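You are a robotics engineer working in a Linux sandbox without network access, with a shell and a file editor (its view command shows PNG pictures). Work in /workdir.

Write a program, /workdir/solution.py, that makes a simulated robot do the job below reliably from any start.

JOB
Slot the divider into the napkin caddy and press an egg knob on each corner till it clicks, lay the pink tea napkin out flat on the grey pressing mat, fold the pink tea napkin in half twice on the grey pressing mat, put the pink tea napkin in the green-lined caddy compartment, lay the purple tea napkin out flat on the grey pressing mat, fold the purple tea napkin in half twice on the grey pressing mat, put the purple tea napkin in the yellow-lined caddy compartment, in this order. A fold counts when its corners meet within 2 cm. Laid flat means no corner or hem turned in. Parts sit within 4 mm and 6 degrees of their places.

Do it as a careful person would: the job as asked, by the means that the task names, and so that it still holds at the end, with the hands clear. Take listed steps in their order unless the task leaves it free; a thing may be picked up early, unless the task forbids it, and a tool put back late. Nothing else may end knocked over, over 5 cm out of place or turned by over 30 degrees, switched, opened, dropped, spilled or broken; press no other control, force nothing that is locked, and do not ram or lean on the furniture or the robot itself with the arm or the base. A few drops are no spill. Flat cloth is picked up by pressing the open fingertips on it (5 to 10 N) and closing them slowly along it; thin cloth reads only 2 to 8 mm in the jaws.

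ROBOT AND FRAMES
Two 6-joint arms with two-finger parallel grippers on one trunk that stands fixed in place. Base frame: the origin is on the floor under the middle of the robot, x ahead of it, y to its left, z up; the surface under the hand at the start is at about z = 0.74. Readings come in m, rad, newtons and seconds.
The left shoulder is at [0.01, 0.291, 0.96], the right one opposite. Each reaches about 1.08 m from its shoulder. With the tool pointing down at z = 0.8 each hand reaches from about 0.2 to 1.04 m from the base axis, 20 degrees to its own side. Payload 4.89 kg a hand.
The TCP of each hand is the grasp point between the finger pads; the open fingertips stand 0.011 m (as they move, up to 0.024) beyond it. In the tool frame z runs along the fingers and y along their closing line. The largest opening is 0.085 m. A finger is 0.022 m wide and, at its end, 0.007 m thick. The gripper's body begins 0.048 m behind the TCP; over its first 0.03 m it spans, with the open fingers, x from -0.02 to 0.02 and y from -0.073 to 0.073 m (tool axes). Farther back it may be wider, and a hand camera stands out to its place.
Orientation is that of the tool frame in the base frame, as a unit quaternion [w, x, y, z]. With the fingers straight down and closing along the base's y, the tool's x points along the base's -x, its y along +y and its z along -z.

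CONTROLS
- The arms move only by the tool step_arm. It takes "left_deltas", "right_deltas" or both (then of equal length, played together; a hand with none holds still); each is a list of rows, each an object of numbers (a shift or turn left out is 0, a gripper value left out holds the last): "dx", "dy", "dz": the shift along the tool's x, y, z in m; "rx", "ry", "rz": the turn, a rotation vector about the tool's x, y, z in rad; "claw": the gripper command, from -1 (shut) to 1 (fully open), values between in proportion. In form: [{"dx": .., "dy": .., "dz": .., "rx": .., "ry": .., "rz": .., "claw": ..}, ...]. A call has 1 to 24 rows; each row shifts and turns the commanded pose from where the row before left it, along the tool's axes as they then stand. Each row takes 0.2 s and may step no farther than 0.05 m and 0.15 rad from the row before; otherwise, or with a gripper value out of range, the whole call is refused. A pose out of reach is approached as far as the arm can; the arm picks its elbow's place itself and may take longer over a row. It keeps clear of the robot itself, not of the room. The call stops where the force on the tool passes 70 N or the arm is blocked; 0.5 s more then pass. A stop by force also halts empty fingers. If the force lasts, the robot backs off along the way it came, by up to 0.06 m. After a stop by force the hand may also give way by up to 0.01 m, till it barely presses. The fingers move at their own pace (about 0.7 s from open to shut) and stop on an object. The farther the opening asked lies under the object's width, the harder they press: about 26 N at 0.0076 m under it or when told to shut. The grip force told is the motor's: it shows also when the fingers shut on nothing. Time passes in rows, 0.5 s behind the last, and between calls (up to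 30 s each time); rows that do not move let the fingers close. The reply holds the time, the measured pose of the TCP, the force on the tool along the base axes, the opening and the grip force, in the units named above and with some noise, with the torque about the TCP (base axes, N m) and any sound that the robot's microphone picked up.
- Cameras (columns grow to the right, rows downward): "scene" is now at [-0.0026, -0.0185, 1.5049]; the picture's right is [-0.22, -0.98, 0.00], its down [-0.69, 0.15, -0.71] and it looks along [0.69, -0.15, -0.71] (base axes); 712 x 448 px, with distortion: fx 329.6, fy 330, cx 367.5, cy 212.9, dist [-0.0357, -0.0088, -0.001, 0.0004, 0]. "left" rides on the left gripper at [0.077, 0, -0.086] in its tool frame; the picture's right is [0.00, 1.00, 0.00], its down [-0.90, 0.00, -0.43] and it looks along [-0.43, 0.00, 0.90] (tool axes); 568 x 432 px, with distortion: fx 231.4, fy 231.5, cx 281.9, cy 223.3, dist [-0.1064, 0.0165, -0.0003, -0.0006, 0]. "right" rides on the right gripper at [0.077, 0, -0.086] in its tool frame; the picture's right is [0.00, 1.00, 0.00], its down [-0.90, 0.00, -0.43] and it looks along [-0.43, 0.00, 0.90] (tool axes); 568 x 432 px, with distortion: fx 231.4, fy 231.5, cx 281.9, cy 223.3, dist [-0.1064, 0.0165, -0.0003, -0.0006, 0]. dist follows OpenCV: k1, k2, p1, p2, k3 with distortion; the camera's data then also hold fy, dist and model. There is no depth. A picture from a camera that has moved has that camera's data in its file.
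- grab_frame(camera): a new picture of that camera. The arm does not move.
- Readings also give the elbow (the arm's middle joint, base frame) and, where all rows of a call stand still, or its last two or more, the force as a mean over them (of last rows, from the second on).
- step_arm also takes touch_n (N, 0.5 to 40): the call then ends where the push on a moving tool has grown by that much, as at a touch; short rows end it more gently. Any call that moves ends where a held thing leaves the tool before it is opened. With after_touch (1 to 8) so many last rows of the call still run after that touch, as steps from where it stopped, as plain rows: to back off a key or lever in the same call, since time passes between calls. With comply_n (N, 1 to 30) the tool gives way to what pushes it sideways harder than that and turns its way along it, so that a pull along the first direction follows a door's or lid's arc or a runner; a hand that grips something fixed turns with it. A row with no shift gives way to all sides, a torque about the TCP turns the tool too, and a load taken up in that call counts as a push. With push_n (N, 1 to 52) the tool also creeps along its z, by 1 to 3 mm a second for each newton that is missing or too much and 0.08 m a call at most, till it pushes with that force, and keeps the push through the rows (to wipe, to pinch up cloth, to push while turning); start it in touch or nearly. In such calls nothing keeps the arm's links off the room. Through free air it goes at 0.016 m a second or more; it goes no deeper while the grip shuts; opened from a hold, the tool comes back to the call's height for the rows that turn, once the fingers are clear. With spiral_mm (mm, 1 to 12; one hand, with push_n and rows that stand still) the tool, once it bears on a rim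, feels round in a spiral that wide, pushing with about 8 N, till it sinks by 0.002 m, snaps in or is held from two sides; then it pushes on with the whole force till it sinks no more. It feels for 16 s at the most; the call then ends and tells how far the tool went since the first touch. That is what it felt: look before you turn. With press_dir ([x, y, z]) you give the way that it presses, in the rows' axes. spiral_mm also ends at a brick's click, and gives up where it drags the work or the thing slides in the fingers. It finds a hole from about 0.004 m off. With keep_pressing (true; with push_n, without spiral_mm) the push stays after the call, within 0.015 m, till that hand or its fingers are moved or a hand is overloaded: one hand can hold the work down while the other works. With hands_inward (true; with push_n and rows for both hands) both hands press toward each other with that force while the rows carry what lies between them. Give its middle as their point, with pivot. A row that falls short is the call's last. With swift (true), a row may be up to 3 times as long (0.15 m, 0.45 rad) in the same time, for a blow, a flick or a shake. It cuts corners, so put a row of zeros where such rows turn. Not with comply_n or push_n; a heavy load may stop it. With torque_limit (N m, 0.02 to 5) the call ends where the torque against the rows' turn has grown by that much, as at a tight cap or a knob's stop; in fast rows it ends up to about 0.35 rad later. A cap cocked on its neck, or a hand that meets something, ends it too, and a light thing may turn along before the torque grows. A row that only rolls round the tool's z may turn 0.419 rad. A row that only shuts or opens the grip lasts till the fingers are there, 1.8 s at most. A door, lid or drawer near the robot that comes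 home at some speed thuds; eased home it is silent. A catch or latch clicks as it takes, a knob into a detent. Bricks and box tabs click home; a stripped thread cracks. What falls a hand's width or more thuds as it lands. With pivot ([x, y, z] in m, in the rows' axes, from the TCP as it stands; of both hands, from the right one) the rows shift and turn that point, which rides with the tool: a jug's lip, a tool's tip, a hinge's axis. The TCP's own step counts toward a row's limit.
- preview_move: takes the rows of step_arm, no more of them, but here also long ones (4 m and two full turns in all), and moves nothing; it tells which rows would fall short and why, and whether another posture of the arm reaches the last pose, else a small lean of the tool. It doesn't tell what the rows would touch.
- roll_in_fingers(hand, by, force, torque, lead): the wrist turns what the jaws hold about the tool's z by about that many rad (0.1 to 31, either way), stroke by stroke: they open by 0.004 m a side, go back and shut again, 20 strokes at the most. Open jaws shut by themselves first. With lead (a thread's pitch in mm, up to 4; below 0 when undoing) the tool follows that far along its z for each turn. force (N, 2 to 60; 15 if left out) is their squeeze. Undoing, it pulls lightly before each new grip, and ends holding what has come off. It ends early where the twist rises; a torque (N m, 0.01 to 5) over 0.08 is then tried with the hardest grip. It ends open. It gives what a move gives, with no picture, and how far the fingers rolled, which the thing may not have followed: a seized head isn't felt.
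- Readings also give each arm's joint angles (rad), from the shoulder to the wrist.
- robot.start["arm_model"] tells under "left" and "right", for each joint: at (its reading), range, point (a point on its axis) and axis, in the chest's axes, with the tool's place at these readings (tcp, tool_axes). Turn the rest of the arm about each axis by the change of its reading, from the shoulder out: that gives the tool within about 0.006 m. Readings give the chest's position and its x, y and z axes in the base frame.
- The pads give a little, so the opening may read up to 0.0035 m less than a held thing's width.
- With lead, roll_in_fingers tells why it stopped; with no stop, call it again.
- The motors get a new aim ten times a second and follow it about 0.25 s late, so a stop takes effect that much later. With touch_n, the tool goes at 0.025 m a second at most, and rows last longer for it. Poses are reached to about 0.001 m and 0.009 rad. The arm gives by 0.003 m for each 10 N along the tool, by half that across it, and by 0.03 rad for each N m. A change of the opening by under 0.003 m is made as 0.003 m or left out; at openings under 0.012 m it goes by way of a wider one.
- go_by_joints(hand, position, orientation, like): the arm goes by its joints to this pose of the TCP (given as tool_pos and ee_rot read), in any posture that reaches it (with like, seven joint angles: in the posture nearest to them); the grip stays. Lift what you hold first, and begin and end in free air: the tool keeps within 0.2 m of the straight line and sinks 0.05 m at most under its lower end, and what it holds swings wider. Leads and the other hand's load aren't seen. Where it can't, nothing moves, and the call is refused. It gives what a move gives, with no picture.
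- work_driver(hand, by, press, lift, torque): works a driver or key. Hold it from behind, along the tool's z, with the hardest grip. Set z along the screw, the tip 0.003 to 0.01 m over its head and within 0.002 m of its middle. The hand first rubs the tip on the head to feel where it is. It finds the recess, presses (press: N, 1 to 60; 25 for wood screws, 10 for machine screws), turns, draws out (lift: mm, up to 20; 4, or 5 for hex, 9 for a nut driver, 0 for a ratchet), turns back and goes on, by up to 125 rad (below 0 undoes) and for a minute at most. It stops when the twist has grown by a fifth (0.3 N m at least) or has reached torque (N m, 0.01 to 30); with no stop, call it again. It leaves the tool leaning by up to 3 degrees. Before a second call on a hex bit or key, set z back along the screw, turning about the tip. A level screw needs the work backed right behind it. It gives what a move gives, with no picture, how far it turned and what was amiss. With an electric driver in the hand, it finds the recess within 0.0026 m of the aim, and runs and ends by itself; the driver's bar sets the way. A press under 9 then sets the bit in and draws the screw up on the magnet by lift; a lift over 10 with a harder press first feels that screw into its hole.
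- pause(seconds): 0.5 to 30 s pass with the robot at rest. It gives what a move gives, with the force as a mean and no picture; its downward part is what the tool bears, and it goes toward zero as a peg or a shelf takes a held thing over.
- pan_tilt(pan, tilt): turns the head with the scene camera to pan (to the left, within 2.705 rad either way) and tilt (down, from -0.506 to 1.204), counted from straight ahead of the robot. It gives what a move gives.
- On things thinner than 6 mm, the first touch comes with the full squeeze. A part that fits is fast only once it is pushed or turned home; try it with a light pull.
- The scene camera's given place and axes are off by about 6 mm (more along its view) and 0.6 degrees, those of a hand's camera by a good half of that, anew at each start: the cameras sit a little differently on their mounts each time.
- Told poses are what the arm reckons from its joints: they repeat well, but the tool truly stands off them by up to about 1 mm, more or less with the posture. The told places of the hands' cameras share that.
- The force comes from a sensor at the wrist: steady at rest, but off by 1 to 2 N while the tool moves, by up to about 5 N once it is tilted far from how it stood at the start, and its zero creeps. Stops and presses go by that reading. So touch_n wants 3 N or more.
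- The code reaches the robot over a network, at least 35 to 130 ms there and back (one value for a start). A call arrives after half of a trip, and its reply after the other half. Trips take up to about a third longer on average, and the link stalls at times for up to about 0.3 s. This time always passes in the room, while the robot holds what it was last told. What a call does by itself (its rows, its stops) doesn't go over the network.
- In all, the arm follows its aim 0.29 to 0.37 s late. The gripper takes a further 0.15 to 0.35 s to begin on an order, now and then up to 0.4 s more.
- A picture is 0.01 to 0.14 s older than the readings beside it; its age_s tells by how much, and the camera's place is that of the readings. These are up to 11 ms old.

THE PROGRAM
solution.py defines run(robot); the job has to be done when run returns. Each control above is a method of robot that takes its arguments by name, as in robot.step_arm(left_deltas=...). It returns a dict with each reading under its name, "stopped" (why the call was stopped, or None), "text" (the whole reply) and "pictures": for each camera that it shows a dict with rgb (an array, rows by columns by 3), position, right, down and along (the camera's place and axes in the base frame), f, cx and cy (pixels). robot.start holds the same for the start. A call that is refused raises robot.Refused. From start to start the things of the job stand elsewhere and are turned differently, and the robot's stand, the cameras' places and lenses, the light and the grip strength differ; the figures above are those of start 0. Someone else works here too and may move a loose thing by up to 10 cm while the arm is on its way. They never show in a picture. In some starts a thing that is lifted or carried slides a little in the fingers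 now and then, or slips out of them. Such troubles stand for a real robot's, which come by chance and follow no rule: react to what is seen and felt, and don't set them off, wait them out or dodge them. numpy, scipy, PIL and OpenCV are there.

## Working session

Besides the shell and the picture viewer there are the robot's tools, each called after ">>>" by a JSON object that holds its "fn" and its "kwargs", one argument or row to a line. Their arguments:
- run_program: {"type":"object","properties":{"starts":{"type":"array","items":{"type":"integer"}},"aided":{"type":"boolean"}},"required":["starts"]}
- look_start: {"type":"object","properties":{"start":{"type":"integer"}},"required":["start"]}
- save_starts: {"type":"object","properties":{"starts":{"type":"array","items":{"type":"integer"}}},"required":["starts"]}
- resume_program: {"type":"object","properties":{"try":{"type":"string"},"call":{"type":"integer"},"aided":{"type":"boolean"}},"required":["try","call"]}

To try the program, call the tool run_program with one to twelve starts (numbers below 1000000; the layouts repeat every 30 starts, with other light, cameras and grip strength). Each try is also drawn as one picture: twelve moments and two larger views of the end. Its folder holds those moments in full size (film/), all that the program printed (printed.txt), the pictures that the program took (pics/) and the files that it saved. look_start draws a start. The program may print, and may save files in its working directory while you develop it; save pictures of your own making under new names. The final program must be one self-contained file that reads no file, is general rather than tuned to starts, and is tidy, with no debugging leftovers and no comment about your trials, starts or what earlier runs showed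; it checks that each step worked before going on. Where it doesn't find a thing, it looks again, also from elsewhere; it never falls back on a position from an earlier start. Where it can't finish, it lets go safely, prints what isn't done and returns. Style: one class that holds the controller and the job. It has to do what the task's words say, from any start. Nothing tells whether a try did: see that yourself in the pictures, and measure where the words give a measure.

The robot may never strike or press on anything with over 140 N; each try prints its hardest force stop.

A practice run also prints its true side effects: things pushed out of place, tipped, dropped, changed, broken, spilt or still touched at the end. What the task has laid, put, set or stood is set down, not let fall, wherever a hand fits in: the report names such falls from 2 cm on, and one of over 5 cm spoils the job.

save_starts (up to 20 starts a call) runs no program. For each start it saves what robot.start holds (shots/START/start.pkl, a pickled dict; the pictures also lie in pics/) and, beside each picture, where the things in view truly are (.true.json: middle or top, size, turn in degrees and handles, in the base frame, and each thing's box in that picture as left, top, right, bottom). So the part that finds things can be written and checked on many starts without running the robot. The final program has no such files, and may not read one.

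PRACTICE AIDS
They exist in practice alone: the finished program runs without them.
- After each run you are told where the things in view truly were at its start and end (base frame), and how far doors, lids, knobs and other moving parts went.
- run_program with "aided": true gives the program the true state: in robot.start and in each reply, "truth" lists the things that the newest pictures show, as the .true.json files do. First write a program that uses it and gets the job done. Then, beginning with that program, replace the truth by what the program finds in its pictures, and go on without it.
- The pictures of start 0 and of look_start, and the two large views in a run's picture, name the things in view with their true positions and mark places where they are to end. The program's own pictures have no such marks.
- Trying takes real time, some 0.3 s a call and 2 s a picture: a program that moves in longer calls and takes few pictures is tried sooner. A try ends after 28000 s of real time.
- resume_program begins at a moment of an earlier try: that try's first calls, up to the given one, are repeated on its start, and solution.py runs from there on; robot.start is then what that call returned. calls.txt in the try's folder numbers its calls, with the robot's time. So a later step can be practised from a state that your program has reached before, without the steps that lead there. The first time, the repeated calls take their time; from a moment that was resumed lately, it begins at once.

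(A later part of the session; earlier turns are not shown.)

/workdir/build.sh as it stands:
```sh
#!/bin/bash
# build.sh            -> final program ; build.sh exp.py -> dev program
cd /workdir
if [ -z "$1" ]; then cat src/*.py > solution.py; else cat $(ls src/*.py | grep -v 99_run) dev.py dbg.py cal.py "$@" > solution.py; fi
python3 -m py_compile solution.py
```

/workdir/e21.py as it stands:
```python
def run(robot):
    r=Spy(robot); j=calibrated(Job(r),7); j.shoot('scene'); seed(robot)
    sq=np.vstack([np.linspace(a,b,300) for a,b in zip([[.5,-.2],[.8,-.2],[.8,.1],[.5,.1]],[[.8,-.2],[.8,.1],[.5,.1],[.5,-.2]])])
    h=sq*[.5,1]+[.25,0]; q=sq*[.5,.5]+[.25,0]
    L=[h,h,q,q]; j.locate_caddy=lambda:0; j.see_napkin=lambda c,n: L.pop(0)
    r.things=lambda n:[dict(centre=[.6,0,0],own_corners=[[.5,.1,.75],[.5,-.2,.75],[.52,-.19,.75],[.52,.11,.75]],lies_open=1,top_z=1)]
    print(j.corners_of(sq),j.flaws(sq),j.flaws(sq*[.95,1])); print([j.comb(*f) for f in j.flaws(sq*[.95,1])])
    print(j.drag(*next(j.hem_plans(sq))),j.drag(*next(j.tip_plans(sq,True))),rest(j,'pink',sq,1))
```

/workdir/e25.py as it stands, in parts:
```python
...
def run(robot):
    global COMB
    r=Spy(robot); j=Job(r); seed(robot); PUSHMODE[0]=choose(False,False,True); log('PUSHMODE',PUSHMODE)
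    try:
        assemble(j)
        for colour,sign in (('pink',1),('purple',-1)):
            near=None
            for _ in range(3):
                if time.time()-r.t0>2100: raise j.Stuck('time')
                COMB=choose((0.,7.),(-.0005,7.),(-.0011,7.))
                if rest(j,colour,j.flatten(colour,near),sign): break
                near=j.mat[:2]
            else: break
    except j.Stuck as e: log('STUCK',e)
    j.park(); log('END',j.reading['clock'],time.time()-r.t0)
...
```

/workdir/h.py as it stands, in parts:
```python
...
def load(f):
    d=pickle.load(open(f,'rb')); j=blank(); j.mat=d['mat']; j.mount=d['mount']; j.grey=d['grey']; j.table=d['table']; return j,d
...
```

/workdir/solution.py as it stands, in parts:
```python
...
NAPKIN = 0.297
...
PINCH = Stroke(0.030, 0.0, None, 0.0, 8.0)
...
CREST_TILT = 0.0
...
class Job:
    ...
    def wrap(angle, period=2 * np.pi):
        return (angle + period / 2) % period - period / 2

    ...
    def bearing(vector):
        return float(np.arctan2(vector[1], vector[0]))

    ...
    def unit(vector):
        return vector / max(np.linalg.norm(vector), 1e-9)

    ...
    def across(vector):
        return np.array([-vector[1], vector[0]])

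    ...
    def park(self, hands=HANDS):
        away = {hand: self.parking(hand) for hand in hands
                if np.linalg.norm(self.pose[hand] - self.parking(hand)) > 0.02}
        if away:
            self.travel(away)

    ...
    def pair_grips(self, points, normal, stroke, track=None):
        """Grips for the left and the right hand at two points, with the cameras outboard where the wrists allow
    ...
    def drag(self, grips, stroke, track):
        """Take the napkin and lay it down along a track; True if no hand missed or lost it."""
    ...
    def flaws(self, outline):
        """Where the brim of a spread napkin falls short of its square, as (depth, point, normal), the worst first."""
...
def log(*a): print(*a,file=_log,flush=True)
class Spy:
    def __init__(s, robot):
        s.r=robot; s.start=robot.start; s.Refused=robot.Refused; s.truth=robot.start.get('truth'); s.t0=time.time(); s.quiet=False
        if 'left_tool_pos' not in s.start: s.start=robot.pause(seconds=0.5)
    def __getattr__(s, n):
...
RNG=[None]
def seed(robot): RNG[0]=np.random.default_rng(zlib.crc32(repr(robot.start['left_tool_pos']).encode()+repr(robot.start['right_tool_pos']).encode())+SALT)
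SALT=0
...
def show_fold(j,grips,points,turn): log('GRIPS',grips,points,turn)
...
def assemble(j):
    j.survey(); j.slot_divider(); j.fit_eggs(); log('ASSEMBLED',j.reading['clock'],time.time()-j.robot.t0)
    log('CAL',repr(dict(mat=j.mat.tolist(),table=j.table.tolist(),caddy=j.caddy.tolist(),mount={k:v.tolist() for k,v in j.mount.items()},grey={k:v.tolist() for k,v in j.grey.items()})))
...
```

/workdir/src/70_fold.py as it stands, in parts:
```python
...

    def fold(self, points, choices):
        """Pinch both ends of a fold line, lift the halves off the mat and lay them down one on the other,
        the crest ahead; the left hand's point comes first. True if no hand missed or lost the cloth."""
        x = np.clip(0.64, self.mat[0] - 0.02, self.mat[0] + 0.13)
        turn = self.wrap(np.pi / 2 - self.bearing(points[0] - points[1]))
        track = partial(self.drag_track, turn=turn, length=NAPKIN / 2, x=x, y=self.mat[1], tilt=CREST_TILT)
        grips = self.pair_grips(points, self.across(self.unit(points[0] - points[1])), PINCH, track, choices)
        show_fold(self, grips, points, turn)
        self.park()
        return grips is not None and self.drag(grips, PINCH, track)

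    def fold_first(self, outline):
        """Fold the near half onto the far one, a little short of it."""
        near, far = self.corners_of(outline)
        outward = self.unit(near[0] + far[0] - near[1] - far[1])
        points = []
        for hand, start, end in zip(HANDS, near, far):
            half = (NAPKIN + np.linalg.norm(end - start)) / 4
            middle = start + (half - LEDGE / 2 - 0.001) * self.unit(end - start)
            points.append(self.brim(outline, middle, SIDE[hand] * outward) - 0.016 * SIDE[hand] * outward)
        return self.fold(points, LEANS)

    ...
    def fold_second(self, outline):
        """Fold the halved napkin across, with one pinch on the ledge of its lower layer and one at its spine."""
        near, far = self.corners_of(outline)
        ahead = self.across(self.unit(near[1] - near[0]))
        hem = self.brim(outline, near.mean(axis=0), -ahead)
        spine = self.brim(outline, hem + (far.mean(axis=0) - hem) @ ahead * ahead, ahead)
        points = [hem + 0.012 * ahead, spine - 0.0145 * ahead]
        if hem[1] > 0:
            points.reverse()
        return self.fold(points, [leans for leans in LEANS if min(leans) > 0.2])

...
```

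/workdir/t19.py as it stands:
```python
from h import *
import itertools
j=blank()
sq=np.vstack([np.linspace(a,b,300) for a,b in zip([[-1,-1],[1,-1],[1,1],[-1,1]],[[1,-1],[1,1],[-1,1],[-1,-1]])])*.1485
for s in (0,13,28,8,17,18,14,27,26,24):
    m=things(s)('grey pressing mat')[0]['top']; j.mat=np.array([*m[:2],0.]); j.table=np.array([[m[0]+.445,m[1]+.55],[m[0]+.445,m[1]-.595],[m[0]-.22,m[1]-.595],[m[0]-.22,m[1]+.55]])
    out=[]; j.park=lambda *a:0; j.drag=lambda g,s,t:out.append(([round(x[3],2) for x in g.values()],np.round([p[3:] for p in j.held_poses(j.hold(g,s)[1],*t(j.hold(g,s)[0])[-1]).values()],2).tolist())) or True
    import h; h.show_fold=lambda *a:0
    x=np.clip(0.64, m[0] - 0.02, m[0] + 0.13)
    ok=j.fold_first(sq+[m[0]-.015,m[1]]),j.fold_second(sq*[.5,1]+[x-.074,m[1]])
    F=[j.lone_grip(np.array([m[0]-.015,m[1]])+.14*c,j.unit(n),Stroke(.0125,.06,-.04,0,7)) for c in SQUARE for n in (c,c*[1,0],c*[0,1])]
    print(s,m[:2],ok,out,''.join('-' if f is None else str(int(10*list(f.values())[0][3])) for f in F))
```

View /workdir/tmp/m.png

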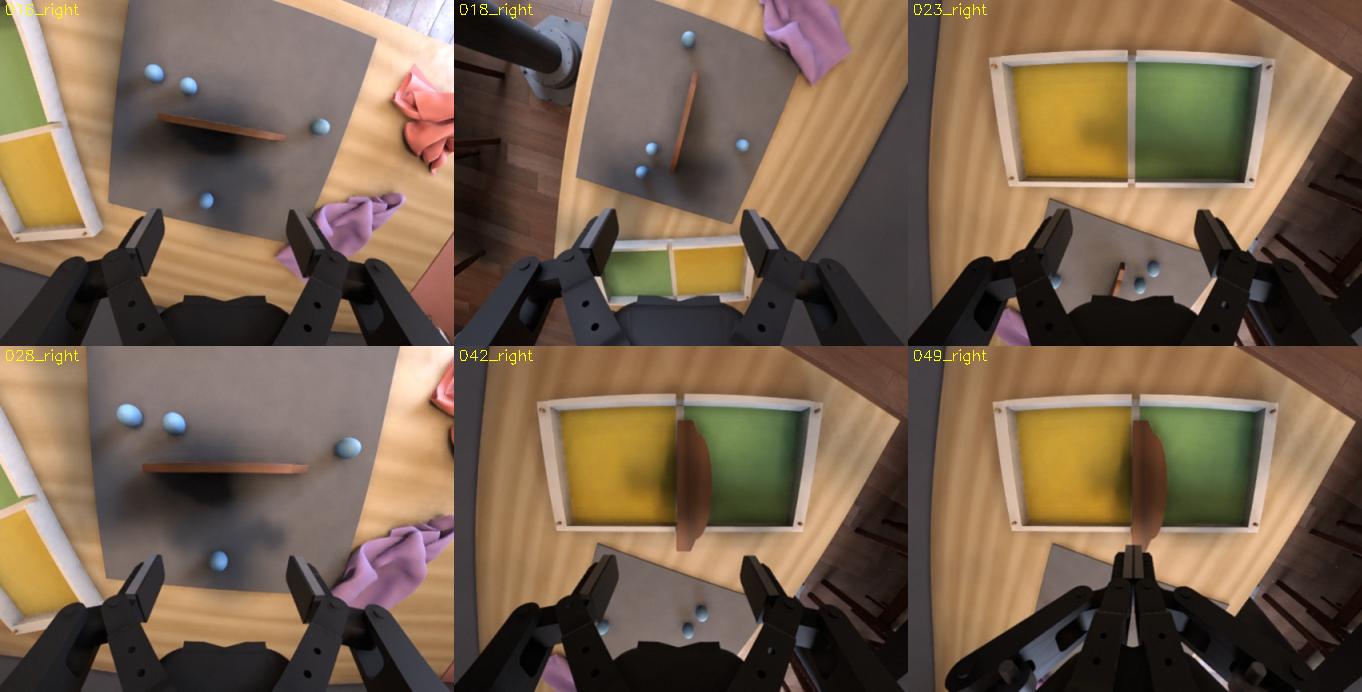

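```bash
cd /workdir && python3 - <<'E'
def sub(f,a,b,n=1):
    s=open(f).read(); assert a in s,(f,a); open(f,'w').write(s.replace(a,b,n))
s=open('src/70_fold.py').read(); a=s.index('    def fold(self'); b=s.index('    def fold_first')
s=s[:a]+'''    def fold(self, ends, choices):
        """Pinch both ends of a fold line, lift the halves off the mat and lay them down one on the other,
        the crest ahead. True if no hand missed or lost the cloth."""
        x = np.clip(0.64, self.mat[0] - 0.02, self.mat[0] + 0.13)
        for points in (ends, ends[::-1]):
            turn = self.wrap(np.pi / 2 - self.bearing(points[0] - points[1]))
            track = partial(self.drag_track, turn=turn, length=NAPKIN / 2, x=x, y=self.mat[1], tilt=CREST_TILT)
            grips = self.pair_grips(points, self.across(self.unit(points[0] - points[1])), PINCH, track, choices)
            if grips and abs(turn) < 2.0:
                show_fold(self, grips, points, turn)
                self.park()
                return self.drag(grips, PINCH, track)
        return False

'''+s[b:]
s=s.replace('''        points = [hem + 0.012 * ahead, spine - 0.0145 * ahead]
        if hem[1] > 0:
            points.reverse()
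        return self.fold(points, [''','''        return self.fold([spine - 0.0145 * ahead, hem + 0.012 * ahead], [''')
open('src/70_fold.py','w').write(s)
E
python3 t19.py | cut -c1-220; ./build.sh e25.py e21.py && python3 fake.py 7 >/dev/null && ./build.sh e25.py && tail -5 solution.py
```

```text
0 [0.703, -0.308] (True, True) [([np.int64(0), np.int64(0)], [[-1.57, 0.0, 0.0], [1.57, 0.0, 0.0]]), ([np.float64(0.27), np.float64(-0.27)], [[-1.57, 0.27, 0.0], [-1.57, -0.27, 0.0]])] 000000000000
13 [0.753, -0.158] (True, True) [([np.int64(0), np.int64(0)], [[-1.57, 0.0, 0.0], [1.57, 0.0, 0.0]]), ([np.float64(0.27), np.float64(-0.27)], [[-1.57, 0.27, 0.0], [-1.57, -0.27, 0.0]])] 000000000000
28 [0.753, -0.108] (True, True) [([np.int64(0), np.int64(0)], [[-1.57, 0.0, 0.0], [1.57, 0.0, 0.0]]), ([np.float64(0.27), np.float64(0.27)], [[-1.57, 0.27, 0.0], [1.57, 0.27, 0.0]])] 001000000000
8 [0.753, -0.008] (True, True) [([np.int64(0), np.int64(0)], [[-1.57, 0.0, 0.0], [1.57, 0.0, 0.0]]), ([np.float64(0.27), np.float64(0.27)], [[-1.57, 0.27, 0.0], [1.57, 0.27, 0.0]])] 000000000000
17 [0.553, -0.008] (True, True) [([np.int64(0), np.int64(0)], [[-1.57, 0.0, 0.0], [1.57, 0.0, 0.0]]), ([np.float64(0.27), np.float64(0.27)], [[-1.57, 0.27, 0.0], [1.57, 0.27, 0.0]])] 000000000000
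18 [0.553, -0.158] (True, True) [([np.int64(0), np.int64(0)], [[-1.57, 0.0, 0.0], [1.57, 0.0, 0.0]]), ([np.float64(0.27), np.float64(0.27)], [[-1.57, 0.27, 0.0], [1.57, 0.27, 0.0]])] 000000000000
14 [0.703, 0.042] (True, True) [([np.int64(0), np.int64(0)], [[-1.57, 0.0, 0.0], [1.57, 0.0, 0.0]]), ([np.float64(0.27), np.float64(0.27)], [[-1.57, 0.27, 0.0], [1.57, 0.27, 0.0]])] 000000000000
27 [0.653, 0.042] (True, True) [([np.int64(0), np.int64(0)], [[-1.57, 0.0, 0.0], [1.57, 0.0, 0.0]]), ([np.float64(0.27), np.float64(0.27)], [[-1.57, 0.27, 0.0], [1.57, 0.27, 0.0]])] 000000000000
26 [0.553, -0.008] (True, True) [([np.int64(0), np.int64(0)], [[-1.57, 0.0, 0.0], [1.57, 0.0, 0.0]]), ([np.float64(0.27), np.float64(0.27)], [[-1.57, 0.27, 0.0], [1.57, 0.27, 0.0]])] 000000000000
24 [0.653, -0.158] (True, True) [([np.int64(0), np.int64(0)], [[-1.57, 0.0, 0.0], [1.57, 0.0, 0.0]]), ([np.float64(0.27), np.float64(0.27)], [[-1.57, 0.27, 0.0], [1.57, 0.27, 0.0]])] 000000000000
_sn=Job.see_napkin
def _see(j,c,n):
    if time.time()-j.robot.t0>2700: raise j.Stuck('time')
    return _sn(j,c,n)
Job.see_napkin=_see
```

```bash
cd /workdir && python3 - <<'E'
import pickle
p=pickle.load(open('shots/1/start.pkl','rb')); print(p['left_tool_pos'],p['right_tool_pos'])
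s=open('e25.py').read()
s=s.replace("    try:\n        assemble(j)","    log('WALL',time.time())\n    if np.allclose(robot.start['left_tool_pos'],%r,atol=3e-4) and np.allclose(robot.start['right_tool_pos'],%r,atol=3e-4): return\n    try:\n        assemble(j)"%(list(p['left_tool_pos']),list(p['right_tool_pos'])))
open('e25.py','w').write(s)
E
./build.sh e25.py && grep -n "WALL'" -A2 solution.py; nproc
```

```text
[0.6093, 0.2003, 1.0179] [0.6362, -0.2971, 0.9897]
1465:    log('WALL',time.time())
1466-    if np.allclose(robot.start['left_tool_pos'],[0.6093, 0.2003, 1.0179],atol=3e-4) and np.allclose(robot.start['right_tool_pos'],[0.6362, -0.2971, 0.9897],atol=3e-4): return
1467-    try:
2
```

>>> {"fn": "run_program", "kwargs": {
  "starts": [43,44,45,46,47,48,49,50,51,52,58,60],
  "aided": true
}}

```text
start 43: the program ran to its end; ended at 1474 s after 613 calls; force stops 0; side effects: none; picture: runs/047_start43/film.png
truly, at the start (base frame, m): napkin caddy middle [0.895, -0.465, 0.76], turned -81.0 degrees; caddy divider middle [0.81, -0.212, 0.771], turned -89.0 degrees; egg knob middle [0.734, -0.165, 0.76], turned -4.0 degrees; egg knob middle [0.657, -0.118, 0.76], turned -159.0 degrees; egg knob middle [0.656, -0.212, 0.76], turned 10.0 degrees; egg knob middle [0.879, -0.218, 0.76], turned -106.0 degrees; tea napkin middle [0.615, 0.203, 0.759], its own corners [[0.631, 0.309, 0.745], [0.652, 0.184, 0.741], [0.594, 0.086, 0.741], [0.58, 0.136, 0.767]], 21% lying open; grey pressing mat top [0.753, -0.158, 0.745], turned -90.0 degrees; green-lined caddy compartment top [0.8, -0.48, 0.748], turned -81.0 degrees; tea napkin middle [0.898, 0.156, 0.756], its own corners [[0.797, 0.238, 0.755], [0.843, 0.17, 0.741], [0.996, 0.114,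 0.741], [0.98, 0.231, 0.741]], 29% lying open; yellow-lined caddy compartment top [0.989, -0.45, 0.748], turned -81.0 degrees
truly, at the end (base frame, m): napkin caddy middle [0.894, -0.464, 0.76], turned -81.0 degrees; caddy divider middle [0.894, -0.465, 0.778], turned -81.0 degrees; egg knob middle [1.101, -0.517, 0.788], turned -27.0 degrees; egg knob middle [0.687, -0.411, 0.788], turned 169.0 degrees; egg knob middle [0.713, -0.577, 0.788], turned -25.0 degrees; egg knob middle [1.075, -0.351, 0.788], turned -116.0 degrees; tea napkin middle [0.683, -0.322, 0.747], its own corners [[0.633, -0.28, 0.746], [0.862, -0.298, 0.746], [0.614, -0.208, 0.748], [0.512, -0.396, 0.715]], 58% lying open; grey pressing mat top [0.753, -0.158, 0.745], turned -90.0 degrees; green-lined caddy compartment top [0.799, -0.479, 0.748], turned -81.0 degrees; tea napkin middle [0.706, -0.163, 0.747], its own corners [[0.571, -0.309, 0.749], [0.549, -0.04, 0.75], [0.838, -0.009, 0.746], [0.861, -0.296, 0.751]], 94% lying open; yellow-lined caddy compartment top [0.989, -0.45, 0.748], turned -81.0 degrees

start 44: the program ran to its end; ended at 1229 s after 538 calls; force stops 0; side effects: none; picture: runs/047_start44/film.png
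truly, at the start (base frame, m): napkin caddy middle [0.79, -0.358, 0.76], turned -108.0 degrees; caddy divider middle [0.773, 0.065, 0.771], turned -79.0 degrees; egg knob middle [0.697, 0.144, 0.76], turned 118.0 degrees; egg knob middle [0.825, -0.083, 0.76], turned -52.0 degrees; egg knob middle [0.737, -0.078, 0.76], turned -7.0 degrees; egg knob middle [0.665, 0.027, 0.76], turned 174.0 degrees; tea napkin middle [0.575, 0.347, 0.757], its own corners [[0.637, 0.433, 0.742], [0.587, 0.342, 0.741], [0.522, 0.235, 0.741], [0.621, 0.36, 0.775]], 20% lying open; grey pressing mat top [0.703, 0.042, 0.745], turned -90.0 degrees; green-lined caddy compartment top [0.699, -0.328, 0.748], turned -108.0 degrees; tea napkin middle [0.856, 0.369, 0.755], its own corners [[0.732, 0.429, 0.741], [0.799, 0.357, 0.741], [0.957, 0.348, 0.741], [0.94, 0.469, 0.741]], 32% lying open; yellow-lined caddy compartment top [0.882, -0.387, 0.748], turned -108.0 degrees
truly, at the end (base frame, m): napkin caddy middle [0.791, -0.358, 0.76], turned -108.0 degrees; caddy divider middle [0.792, -0.359, 0.778], turned -108.0 degrees; egg knob middle [0.63, -0.218, 0.788], turned 84.0 degrees; egg knob middle [1.004, -0.338, 0.788], turned -75.0 degrees; egg knob middle [0.952, -0.498, 0.788], turned -49.0 degrees; egg knob middle [0.579, -0.378, 0.788], turned 133.0 degrees; tea napkin middle [0.703, -0.33, 0.752], its own corners [[0.665, -0.236, 0.751], [0.665, -0.256, 0.755], [0.662, -0.239, 0.749], [0.663, -0.238, 0.751]], 25% lying open; grey pressing mat top [0.703, 0.042, 0.745], turned -90.0 degrees; green-lined caddy compartment top [0.7, -0.329, 0.748], turned -108.0 degrees; tea napkin middle [0.889, -0.392, 0.754], its own corners [[0.839, -0.298, 0.759], [0.84, -0.299, 0.757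], [0.837, -0.309, 0.749], [0.859, -0.319, 0.765]], 26% lying open; yellow-lined caddy compartment top [0.883, -0.388, 0.748], turned -108.0 degrees

start 45: the program ran to its end; ended at 1714 s after 708 calls; force stops 0; side effects: none; picture: runs/047_start45/film.png
truly, at the start (base frame, m): napkin caddy middle [0.693, -0.431, 0.76], turned -85.0 degrees; caddy divider middle [0.716, -0.179, 0.771], turned -102.0 degrees; egg knob middle [0.598, -0.033, 0.76], turned -33.0 degrees; egg knob middle [0.647, -0.214, 0.76], turned 126.0 degrees; egg knob middle [0.604, -0.127, 0.76], turned -101.0 degrees; egg knob middle [0.517, -0.112, 0.76], turned -138.0 degrees; tea napkin middle [0.587, 0.207, 0.76], its own corners [[0.65, 0.304, 0.741], [0.605, 0.185, 0.744], [0.518, 0.115, 0.741], [0.474, 0.257, 0.741]], 28% lying open; grey pressing mat top [0.653, -0.108, 0.745], turned -90.0 degrees; green-lined caddy compartment top [0.597, -0.44, 0.748], turned -85.0 degrees; tea napkin middle [0.831, 0.259, 0.756], its own corners [[0.706, 0.247, 0.752], [0.771, 0.223, 0.743], [0.927, 0.185, 0.747], [0.869, 0.374, 0.741]], 29% lying open; yellow-lined caddy compartment top [0.788, -0.423, 0.748], turned -85.0 degrees
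truly, at the end (base frame, m): napkin caddy middle [0.693, -0.43, 0.76], turned -85.0 degrees; caddy divider middle [0.693, -0.431, 0.778], turned -85.0 degrees; egg knob middle [0.49, -0.364, 0.788], turned -80.0 degrees; egg knob middle [0.881, -0.33, 0.788], turned 112.0 degrees; egg knob middle [0.896, -0.497, 0.788], turned -125.0 degrees; egg knob middle [0.505, -0.531, 0.788], turned 173.0 degrees; tea napkin middle [0.599, -0.448, 0.752], its own corners [[0.518, -0.382, 0.757], [0.516, -0.383, 0.749], [0.535, -0.38, 0.749], [0.536, -0.39, 0.756]], 26% lying open; grey pressing mat top [0.653, -0.108, 0.745], turned -90.0 degrees; green-lined caddy compartment top [0.597, -0.439, 0.748], turned -85.0 degrees; tea napkin middle [0.628, -0.12, 0.748], its own corners [[0.508, -0.279, 0.753], [0.774, -0.252, 0.746], [0.739, 0.042, 0.755], [0.489, 0.014, 0.746]], 90% lying open; yellow-lined caddy compartment top [0.789, -0.422, 0.748], turned -85.0 degrees

start 46: the program ran to its end; ended at 1551 s after 650 calls; force stops 1, the hardest at 70 N; side effects: none; picture: runs/047_start46/film.png
truly, at the start (base frame, m): napkin caddy middle [0.635, -0.536, 0.76], turned 82.0 degrees; caddy divider middle [0.702, -0.185, 0.771], turned -120.0 degrees; egg knob middle [0.529, -0.213, 0.76], turned -157.0 degrees; egg knob middle [0.578, -0.247, 0.76], turned -27.0 degrees; egg knob middle [0.576, -0.296, 0.76], turned 7.0 degrees; egg knob middle [0.529, -0.274, 0.76], turned -95.0 degrees; tea napkin middle [0.514, 0.17, 0.757], its own corners [[0.597, 0.246, 0.741], [0.528, 0.149, 0.741], [0.433, 0.096, 0.741], [0.413, 0.144, 0.754]], 21% lying open; grey pressing mat top [0.603, -0.158, 0.745], turned -90.0 degrees; green-lined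 caddy compartment top [0.73, -0.549, 0.748], turned 82.0 degrees; tea napkin middle [0.761, 0.164, 0.756], its own corners [[0.634, 0.153, 0.752], [0.719, 0.129, 0.741], [0.893, 0.156, 0.741], [0.766, 0.268, 0.765]], 28% lying open; yellow-lined caddy compartment top [0.54, -0.522, 0.748], turned 82.0 degrees
truly, at the end (base frame, m): napkin caddy middle [0.635, -0.536, 0.76], turned 82.0 degrees; caddy divider middle [0.636, -0.537, 0.778], turned -98.0 degrees; egg knob middle [0.453, -0.426, 0.788], turned 150.0 degrees; egg knob middle [0.818, -0.647, 0.788], turned -62.0 degrees; egg knob middle [0.43, -0.592, 0.788], turned -45.0 degrees; egg knob middle [0.841, -0.48, 0.788], turned -121.0 degrees; tea napkin middle [0.585, -0.169, 0.747], its own corners [[0.443, -0.321, 0.746], [0.729, -0.287, 0.751], [0.721, -0.021, 0.749], [0.434, -0.027, 0.746]], 97% lying open; grey pressing mat top [0.603, -0.158, 0.745], turned -90.0 degrees; green-lined caddy compartment top [0.731, -0.55, 0.748], turned 82.0 degrees; tea napkin middle [0.761, 0.164, 0.756], its own corners [[0.634, 0.153, 0.752], [0.719, 0.129, 0.741], [0.893, 0.156, 0.741], [0.766, 0.268, 0.765]], 28% lying open; yellow-lined caddy compartment top [0.54, -0.523, 0.748], turned 82.0 degrees; twig nest middle [0.625, 0.79, 0.747], turned -90.0 degrees

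start 47: the program ran to its end; ended at 1114 s after 509 calls; force stops 4, the hardest at 70 N; side effects: none; picture: runs/047_start47/film.png
truly, at the start (base frame, m): napkin caddy middle [0.569, -0.325, 0.76], turned -94.0 degrees; caddy divider middle [0.645, -0.012, 0.771], turned -92.0 degrees; egg knob middle [0.469, 0.046, 0.76], turned 61.0 degrees; egg knob middle [0.491, -0.088, 0.76], turned -34.0 degrees; egg knob middle [0.686, -0.087, 0.76], turned -167.0 degrees; egg knob middle [0.603, -0.046, 0.76], turned 126.0 degrees; tea napkin middle [0.432, 0.314, 0.754], its own corners [[0.523, 0.384, 0.741], [0.508, 0.295, 0.741], [0.307, 0.254, 0.732], [0.397, 0.367, 0.741]], 27% lying open; grey pressing mat top [0.553, -0.008, 0.745], turned -90.0 degrees; green-lined caddy compartment top [0.473, -0.319, 0.748], turned -94.0 degrees; tea napkin middle [0.704, 0.364, 0.755], its own corners [[0.576, 0.395, 0.741], [0.668, 0.358, 0.74], [0.795, 0.286, 0.748], [0.76, 0.462, 0.741]], 30% lying open; yellow-lined caddy compartment top [0.664, -0.331, 0.748], turned -94.0 degrees
truly, at the end (base frame, m): napkin caddy middle [0.569, -0.326, 0.76], turned -94.0 degrees; caddy divider middle [0.569, -0.326, 0.778], turned -94.0 degrees; egg knob middle [0.368, -0.397, 0.788], turned 14.0 degrees; egg knob middle [0.379, -0.229, 0.788], turned -49.0 degrees; egg knob middle [0.771, -0.255, 0.788], turned -177.0 degrees; egg knob middle [0.759, -0.423, 0.788], turned 96.0 degrees; tea napkin middle [0.479, -0.328, 0.752], its own corners [[0.41, -0.257, 0.75], [0.424, -0.26, 0.762], [0.413, -0.249, 0.758], [0.42, -0.252, 0.752]], 26% lying open; grey pressing mat top [0.553, -0.008, 0.745], turned -90.0 degrees; green-lined caddy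 compartment top [0.474, -0.32, 0.748], turned -94.0 degrees; tea napkin middle [0.674, -0.302, 0.759], its own corners [[0.583, -0.265, 0.76], [0.592, -0.281, 0.754], [0.694, -0.19, 0.755], [0.714, -0.189, 0.746]], 31% lying open; yellow-lined caddy compartment top [0.665, -0.332, 0.748], turned -94.0 degrees

start 48: the program ran to its end; ended at 7 s after 6 calls; force stops 0; side effects: none; picture: runs/047_start48/film.png
truly, at the start (base frame, m): napkin caddy middle [0.601, -0.489, 0.76], turned 78.0 degrees; caddy divider middle [0.597, -0.142, 0.771], turned -76.0 degrees; egg knob middle [0.668, -0.279, 0.76], turned -160.0 degrees; egg knob middle [0.471, -0.17, 0.76], turned -48.0 degrees; egg knob middle [0.675, -0.068, 0.76], turned -30.0 degrees; egg knob middle [0.684, -0.186, 0.76], turned 151.0 degrees; tea napkin middle [0.437, 0.175, 0.76], its own corners [[0.517, 0.244, 0.741], [0.451, 0.164, 0.741], [0.361, 0.089, 0.741], [0.467, 0.179, 0.781]], 20% lying open; grey pressing mat top [0.553, -0.158, 0.745], turned -90.0 degrees; green-lined caddy compartment top [0.695, -0.51, 0.748], turned 78.0 degrees; tea napkin middle [0.692, 0.094, 0.755], its own corners [[0.57, 0.154, 0.743], [0.652, 0.092, 0.74], [0.788, 0.097, 0.741], [0.747, 0.197, 0.741]], 33% lying open; yellow-lined caddy compartment top [0.507, -0.468, 0.748], turned 78.0 degrees
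truly, at the end (base frame, m): napkin caddy middle [0.601, -0.489, 0.76], turned 78.0 degrees; caddy divider middle [0.597, -0.142, 0.771], turned -76.0 degrees; egg knob middle [0.668, -0.279, 0.76], turned -160.0 degrees; egg knob middle [0.471, -0.17, 0.76], turned -48.0 degrees; egg knob middle [0.675, -0.068, 0.76], turned -30.0 degrees; egg knob middle [0.684, -0.186, 0.76], turned 151.0 degrees; tea napkin middle [0.437, 0.175, 0.76], its own corners [[0.517, 0.244, 0.741], [0.451, 0.164, 0.741], [0.361, 0.089, 0.741], [0.467, 0.179, 0.781]], 20% lying open; grey pressing mat top [0.553, -0.158, 0.745], turned -90.0 degrees; green-lined caddy compartment top [0.695, -0.51, 0.748], turned 78.0 degrees; tea napkin middle [0.692, 0.094, 0.755], its own corners [[0.57, 0.154, 0.743], [0.652, 0.092, 0.74], [0.788, 0.097, 0.741], [0.747, 0.197, 0.741]], 33% lying open; yellow-lined caddy compartment top [0.507, -0.468, 0.748], turned 78.0 degrees

start 49: the program ran to its end; ended at 1286 s after 548 calls; force stops 0; side effects: none; picture: runs/047_start49/film.png
truly, at the start (base frame, m): napkin caddy middle [0.766, -0.378, 0.76], turned 92.0 degrees; caddy divider middle [0.731, -0.054, 0.771], turned -101.0 degrees; egg knob middle [0.577, -0.035, 0.76], turned 137.0 degrees; egg knob middle [0.568, 0.046, 0.76], turned -78.0 degrees; egg knob middle [0.672, -0.039, 0.76], turned 36.0 degrees; egg knob middle [0.605, -0.137, 0.76], turned -44.0 degrees; tea napkin middle [0.562, 0.328, 0.76], its own corners [[0.624, 0.426, 0.743], [0.572, 0.321, 0.74], [0.501, 0.224, 0.741], [0.555, 0.278, 0.754]], 18% lying open; grey pressing mat top [0.653, -0.008, 0.745], turned -90.0 degrees; green-lined caddy compartment top [0.862, -0.375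, 0.748], turned 92.0 degrees; tea napkin middle [0.807, 0.292, 0.754], its own corners [[0.691, 0.368, 0.748], [0.725, 0.292, 0.746], [0.912, 0.236, 0.743], [0.905, 0.337, 0.741]], 26% lying open; yellow-lined caddy compartment top [0.67, -0.381, 0.748], turned 92.0 degrees
truly, at the end (base frame, m): napkin caddy middle [0.767, -0.378, 0.76], turned 92.0 degrees; caddy divider middle [0.767, -0.378, 0.778], turned -88.0 degrees; egg knob middle [0.965, -0.455, 0.788], turned 99.0 degrees; egg knob middle [0.96, -0.287, 0.788], turned -108.0 degrees; egg knob middle [0.573, -0.468, 0.788], turned -6.0 degrees; egg knob middle [0.568, -0.3, 0.788], turned -62.0 degrees; tea napkin middle [0.862, -0.38, 0.755], its own corners [[0.792, -0.314, 0.753], [0.793, -0.306, 0.749], [0.797, -0.308, 0.749], [0.803, -0.311, 0.767]], 24% lying open; grey pressing mat top [0.653, -0.008, 0.745], turned -90.0 degrees; green-lined caddy compartment top [0.862, -0.375, 0.748], turned 92.0 degrees; tea napkin middle [0.58, -0.002, 0.749], its own corners [[0.521, 0.146, 0.754], [0.546, 0.139, 0.747], [0.51, -0.131, 0.762], [0.498, -0.132, 0.746]], 47% lying open; yellow-lined caddy compartment top [0.671, -0.381, 0.748], turned 92.0 degrees

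start 50: the program ran to its end; ended at 190 s after 107 calls; force stops 0; side effects: none; picture: runs/047_start50/film.png
truly, at the start (base frame, m): napkin caddy middle [0.647, -0.512, 0.76], turned -87.0 degrees; caddy divider middle [0.674, -0.09, 0.771], turned -108.0 degrees; egg knob middle [0.531, 0.033, 0.76], turned 29.0 degrees; egg knob middle [0.676, -0.233, 0.76], turned 152.0 degrees; egg knob middle [0.603, -0.125, 0.76], turned 124.0 degrees; egg knob middle [0.513, -0.228, 0.76], turned -20.0 degrees; tea napkin middle [0.491, 0.241, 0.757], its own corners [[0.534, 0.334, 0.741], [0.52, 0.202, 0.741], [0.439, 0.129, 0.741], [0.502, 0.244, 0.78]], 20% lying open; grey pressing mat top [0.603, -0.108, 0.745], turned -90.0 degrees; green-lined caddy compartment top [0.551, -0.517, 0.748], turned -87.0 degrees; tea napkin middle [0.69, 0.252, 0.759], its own corners [[0.584, 0.289, 0.751], [0.656, 0.243, 0.741], [0.777, 0.166, 0.741], [0.678, 0.301, 0.753]], 21% lying open; yellow-lined caddy compartment top [0.743, -0.507, 0.748], turned -87.0 degrees
truly, at the end (base frame, m): napkin caddy middle [0.647, -0.512, 0.76], turned -87.0 degrees; caddy divider middle [0.645, -0.472, 0.777], turned -87.0 degrees; egg knob middle [0.531, 0.033, 0.76], turned 29.0 degrees; egg knob middle [0.676, -0.233, 0.76], turned 152.0 degrees; egg knob middle [0.603, -0.125, 0.76], turned 124.0 degrees; egg knob middle [0.513, -0.228, 0.76], turned -20.0 degrees; tea napkin middle [0.491, 0.241, 0.757], its own corners [[0.534, 0.334, 0.741], [0.52, 0.202, 0.741], [0.439, 0.129, 0.741], [0.502, 0.244, 0.78]], 20% lying open; grey pressing mat top [0.603, -0.108, 0.745], turned -90.0 degrees; green-lined caddy compartment top [0.551, -0.517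, 0.748], turned -87.0 degrees; tea napkin middle [0.69, 0.252, 0.759], its own corners [[0.584, 0.289, 0.751], [0.656, 0.243, 0.741], [0.777, 0.166, 0.741], [0.678, 0.301, 0.753]], 21% lying open; yellow-lined caddy compartment top [0.743, -0.507, 0.748], turned -87.0 degrees; twig nest middle [0.54, 0.84, 0.747], turned -90.0 degrees

start 51: the program ran to its end; ended at 1413 s after 584 calls; force stops 2, the hardest at 70 N; side effects: none; picture: runs/047_start51/film.png
truly, at the start (base frame, m): napkin caddy middle [0.641, -0.494, 0.76], turned -113.0 degrees; caddy divider middle [0.564, -0.097, 0.771], turned -91.0 degrees; egg knob middle [0.691, -0.07, 0.76], turned -47.0 degrees; egg knob middle [0.521, -0.163, 0.76], turned 148.0 degrees; egg knob middle [0.645, -0.197, 0.76], turned -23.0 degrees; egg knob middle [0.499, -0.236, 0.76], turned -70.0 degrees; tea napkin middle [0.521, 0.216, 0.759], its own corners [[0.55, 0.314, 0.741], [0.544, 0.197, 0.741], [0.51, 0.103, 0.741], [0.558, 0.243, 0.776]], 20% lying open; grey pressing mat top [0.603, -0.108, 0.745], turned -90.0 degrees; green-lined caddy compartment top [0.553, -0.456, 0.748], turned -113.0 degrees; tea napkin middle [0.768, 0.156, 0.755], its own corners [[0.664, 0.244, 0.75], [0.701, 0.169, 0.751], [0.849, 0.101, 0.741], [0.871, 0.214, 0.741]], 32% lying open; yellow-lined caddy compartment top [0.729, -0.533, 0.748], turned -113.0 degrees
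truly, at the end (base frame, m): napkin caddy middle [0.643, -0.494, 0.76], turned -113.0 degrees; caddy divider middle [0.643, -0.495, 0.778], turned -113.0 degrees; egg knob middle [0.856, -0.494, 0.788], turned -86.0 degrees; egg knob middle [0.496, -0.34, 0.788], turned 135.0 degrees; egg knob middle [0.79, -0.649, 0.788], turned -63.0 degrees; egg knob middle [0.429, -0.494, 0.788], turned -105.0 degrees; tea napkin middle [0.575, -0.426, 0.763], its own corners [[0.694, -0.352, 0.741], [0.505, -0.433, 0.754], [0.521, -0.363, 0.749], [0.588, -0.314, 0.741]], 33% lying open; grey pressing mat top [0.603, -0.108, 0.745], turned -90.0 degrees; green-lined caddy compartment top [0.554, -0.456, 0.748], turned -113.0 degrees; tea napkin middle [0.681, -0.116, 0.747], its own corners [[0.617, -0.273, 0.749], [0.604, 0.02, 0.754], [0.626, 0.036, 0.753], [0.633, -0.251, 0.764]], 53% lying open; yellow-lined caddy compartment top [0.731, -0.532, 0.748], turned -113.0 degrees

start 52: the program ran to its end; ended at 1400 s after 574 calls; force stops 1, the hardest at 76 N; side effects: none; picture: runs/047_start52/film.png
truly, at the start (base frame, m): napkin caddy middle [0.715, -0.496, 0.76], turned 104.0 degrees; caddy divider middle [0.714, -0.073, 0.771], turned -81.0 degrees; egg knob middle [0.539, -0.145, 0.76], turned -148.0 degrees; egg knob middle [0.664, -0.213, 0.76], turned -133.0 degrees; egg knob middle [0.637, -0.098, 0.76], turned -93.0 degrees; egg knob middle [0.548, -0.196, 0.76], turned 56.0 degrees; tea napkin middle [0.567, 0.223, 0.755], its own corners [[0.651, 0.293, 0.742], [0.57, 0.213, 0.741], [0.496, 0.139, 0.741], [0.569, 0.18, 0.756]], 18% lying open; grey pressing mat top [0.653, -0.108, 0.745], turned -90.0 degrees; green-lined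 caddy compartment top [0.808, -0.472, 0.748], turned 104.0 degrees; tea napkin middle [0.805, 0.192, 0.756], its own corners [[0.692, 0.233, 0.751], [0.745, 0.174, 0.741], [0.899, 0.114, 0.741], [0.87, 0.275, 0.741]], 26% lying open; yellow-lined caddy compartment top [0.622, -0.519, 0.748], turned 104.0 degrees
truly, at the end (base frame, m): napkin caddy middle [0.716, -0.496, 0.76], turned 104.0 degrees; caddy divider middle [0.716, -0.496, 0.778], turned -76.0 degrees; egg knob middle [0.885, -0.366, 0.788], turned -170.0 degrees; egg knob middle [0.547, -0.626, 0.788], turned 179.0 degrees; egg knob middle [0.505, -0.463, 0.788], turned -131.0 degrees; egg knob middle [0.927, -0.529, 0.788], turned 26.0 degrees; tea napkin middle [0.803, -0.475, 0.755], its own corners [[0.724, -0.432, 0.749], [0.711, -0.437, 0.763], [0.721, -0.445, 0.758], [0.729, -0.433, 0.748]], 25% lying open; grey pressing mat top [0.653, -0.108, 0.745], turned -90.0 degrees; green-lined caddy compartment top [0.809, -0.472, 0.748], turned 104.0 degrees; tea napkin middle [0.577, -0.116, 0.749], its own corners [[0.514, -0.258, 0.746], [0.496, 0.014, 0.75], [0.506, 0.02, 0.751], [0.526, -0.259, 0.746]], 46% lying open; yellow-lined caddy compartment top [0.623, -0.52, 0.748], turned 104.0 degrees

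start 58: the program ran to its end; ended at 947 s after 423 calls; force stops 0; side effects: none; picture: runs/047_start58/film.png
truly, at the start (base frame, m): napkin caddy middle [0.85, -0.475, 0.76], turned -68.0 degrees; caddy divider middle [0.759, -0.119, 0.771], turned -86.0 degrees; egg knob middle [0.721, 0.029, 0.76], turned -76.0 degrees; egg knob middle [0.714, -0.182, 0.76], turned -83.0 degrees; egg knob middle [0.885, -0.118, 0.76], turned 108.0 degrees; egg knob middle [0.707, -0.235, 0.76], turned 162.0 degrees; tea napkin middle [0.651, 0.235, 0.758], its own corners [[0.735, 0.304, 0.745], [0.664, 0.225, 0.741], [0.573, 0.163, 0.741], [0.657, 0.213, 0.757]], 18% lying open; grey pressing mat top [0.753, -0.108, 0.745], turned -90.0 degrees; green-lined caddy compartment top [0.761, -0.51, 0.748], turned -68.0 degrees; tea napkin middle [0.892, 0.148, 0.755], its own corners [[0.796, 0.236, 0.741], [0.839, 0.149, 0.741], [0.99, 0.09, 0.741], [0.97, 0.197, 0.741]], 29% lying open; yellow-lined caddy compartment top [0.94, -0.44, 0.748], turned -68.0 degrees
truly, at the end (base frame, m): napkin caddy middle [0.852, -0.475, 0.76], turned -68.0 degrees; caddy divider middle [0.851, -0.474, 0.778], turned -68.0 degrees; egg knob middle [1.065, -0.481, 0.788], turned -117.0 degrees; egg knob middle [0.638, -0.469, 0.788], turned -111.0 degrees; egg knob middle [1.003, -0.325, 0.788], turned 84.0 degrees; egg knob middle [0.7, -0.625, 0.788], turned 114.0 degrees; tea napkin middle [0.756, -0.466, 0.759], its own corners [[0.661, -0.503, 0.773], [0.664, -0.478, 0.749], [0.78, -0.332, 0.741], [0.78, -0.336, 0.75]], 34% lying open; grey pressing mat top [0.753, -0.108, 0.745], turned -90.0 degrees; green-lined caddy compartment top [0.762, -0.511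, 0.748], turned -68.0 degrees; tea napkin middle [0.945, -0.439, 0.752], its own corners [[0.862, -0.39, 0.749], [0.861, -0.388, 0.754], [0.852, -0.394, 0.75], [0.863, -0.406, 0.759]], 26% lying open; yellow-lined caddy compartment top [0.941, -0.44, 0.748], turned -68.0 degrees

start 60: the program ran to its end; ended at 1364 s after 602 calls; force stops 0; side effects: none; picture: runs/047_start60/film.png
truly, at the start (base frame, m): napkin caddy middle [0.802, -0.688, 0.76], turned 112.0 degrees; caddy divider middle [0.772, -0.32, 0.771], turned -90.0 degrees; egg knob middle [0.674, -0.368, 0.76], turned -83.0 degrees; egg knob middle [0.857, -0.403, 0.76], turned -33.0 degrees; egg knob middle [0.615, -0.31, 0.76], turned 168.0 degrees; egg knob middle [0.827, -0.196, 0.76], turned -70.0 degrees; tea napkin middle [0.609, 0.068, 0.763], its own corners [[0.644, 0.151, 0.741], [0.631, 0.048, 0.741], [0.604, -0.032, 0.742], [0.643, 0.07, 0.794]], 17% lying open; grey pressing mat top [0.703, -0.308, 0.745], turned -90.0 degrees; green-lined caddy compartment top [0.892, -0.652, 0.748], turned 112.0 degrees; tea napkin middle [0.905, 0.035, 0.754], its own corners [[0.802, 0.122, 0.749], [0.829, 0.036, 0.742], [1.003, -0.017, 0.741], [0.987, 0.09, 0.741]], 31% lying open
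truly, at the end (base frame, m): napkin caddy middle [0.803, -0.688, 0.76], turned 112.0 degrees; caddy divider middle [0.804, -0.688, 0.778], turned -68.0 degrees; egg knob middle [1.017, -0.693, 0.788], turned -98.0 degrees; egg knob middle [0.652, -0.838, 0.788], turned -77.0 degrees; egg knob middle [0.955, -0.537, 0.788], turned 162.0 degrees; egg knob middle [0.59, -0.682, 0.788], turned -112.0 degrees; tea napkin middle [0.862, -0.611, 0.767], its own corners [[0.911, -0.551, 0.782], [0.797, -0.533, 0.743], [0.806, -0.516, 0.742], [0.88, -0.533, 0.78]], 27% lying open; grey pressing mat top [0.703, -0.308, 0.745], turned -90.0 degrees; green-lined caddy compartment top [0.893, -0.652, 0.748], turned 112.0 degrees; tea napkin middle [0.905, 0.035, 0.754], its own corners [[0.802, 0.122, 0.749], [0.829, 0.036, 0.742], [1.003, -0.017, 0.741], [0.987, 0.09, 0.741]], 31% lying open; yellow-lined caddy compartment top [0.714, -0.723, 0.748], turned 112.0 degrees; twig nest middle [0.64, 0.64, 0.747], turned -90.0 degrees; twig nest middle [0.725, 0.64, 0.747], turned -90.0 degrees
```

>>> {"fn": "run_program", "kwargs": {
  "starts": [1],
  "aided": true
}}

```text
start 1: the program ran to its end; ended at 0 s after 0 calls; force stops 0; side effects: none; picture: runs/048_start1/film.png
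truly, at the start (base frame, m): napkin caddy middle [0.735, -0.41, 0.76], turned 103.0 degrees; caddy divider middle [0.626, -0.058, 0.771], turned -107.0 degrees; egg knob middle [0.527, -0.169, 0.76], turned -25.0 degrees; egg knob middle [0.458, 0.077, 0.76], turned 8.0 degrees; egg knob middle [0.41, -0.016, 0.76], turned 54.0 degrees; egg knob middle [0.504, -0.08, 0.76], turned -94.0 degrees; tea napkin middle [0.468, 0.323, 0.756], its own corners [[0.513, 0.409, 0.742], [0.477, 0.322, 0.741], [0.428, 0.212, 0.741], [0.498, 0.331, 0.762]], 18% lying open; grey pressing mat top [0.553, -0.058, 0.745], turned -90.0 degrees; green-lined caddy compartment top [0.828, -0.389, 0.748], turned 103.0 degrees; tea napkin middle [0.73, 0.24, 0.756], its own corners [[0.617, 0.238, 0.756], [0.694, 0.216, 0.741], [0.834, 0.196, 0.741], [0.72, 0.296, 0.769]], 23% lying open; yellow-lined caddy compartment top [0.641, -0.431, 0.748], turned 103.0 degrees
truly, at the end (base frame, m): napkin caddy middle [0.735, -0.41, 0.76], turned 103.0 degrees; caddy divider middle [0.626, -0.058, 0.771], turned -107.0 degrees; egg knob middle [0.527, -0.169, 0.76], turned -25.0 degrees; egg knob middle [0.458, 0.077, 0.76], turned 8.0 degrees; egg knob middle [0.41, -0.016, 0.76], turned 54.0 degrees; egg knob middle [0.504, -0.08, 0.76], turned -94.0 degrees; tea napkin middle [0.468, 0.323, 0.756], its own corners [[0.513, 0.409, 0.742], [0.477, 0.322, 0.741], [0.428, 0.212, 0.741], [0.498, 0.331, 0.762]], 18% lying open; grey pressing mat top [0.553, -0.058, 0.745], turned -90.0 degrees; green-lined caddy compartment top [0.828, -0.389, 0.748], turned 103.0 degrees; tea napkin middle [0.73, 0.24, 0.756], its own corners [[0.617, 0.238, 0.756], [0.694, 0.216, 0.741], [0.834, 0.196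, 0.741], [0.72, 0.296, 0.769]], 23% lying open; yellow-lined caddy compartment top [0.641, -0.431, 0.748], turned 103.0 degrees
```

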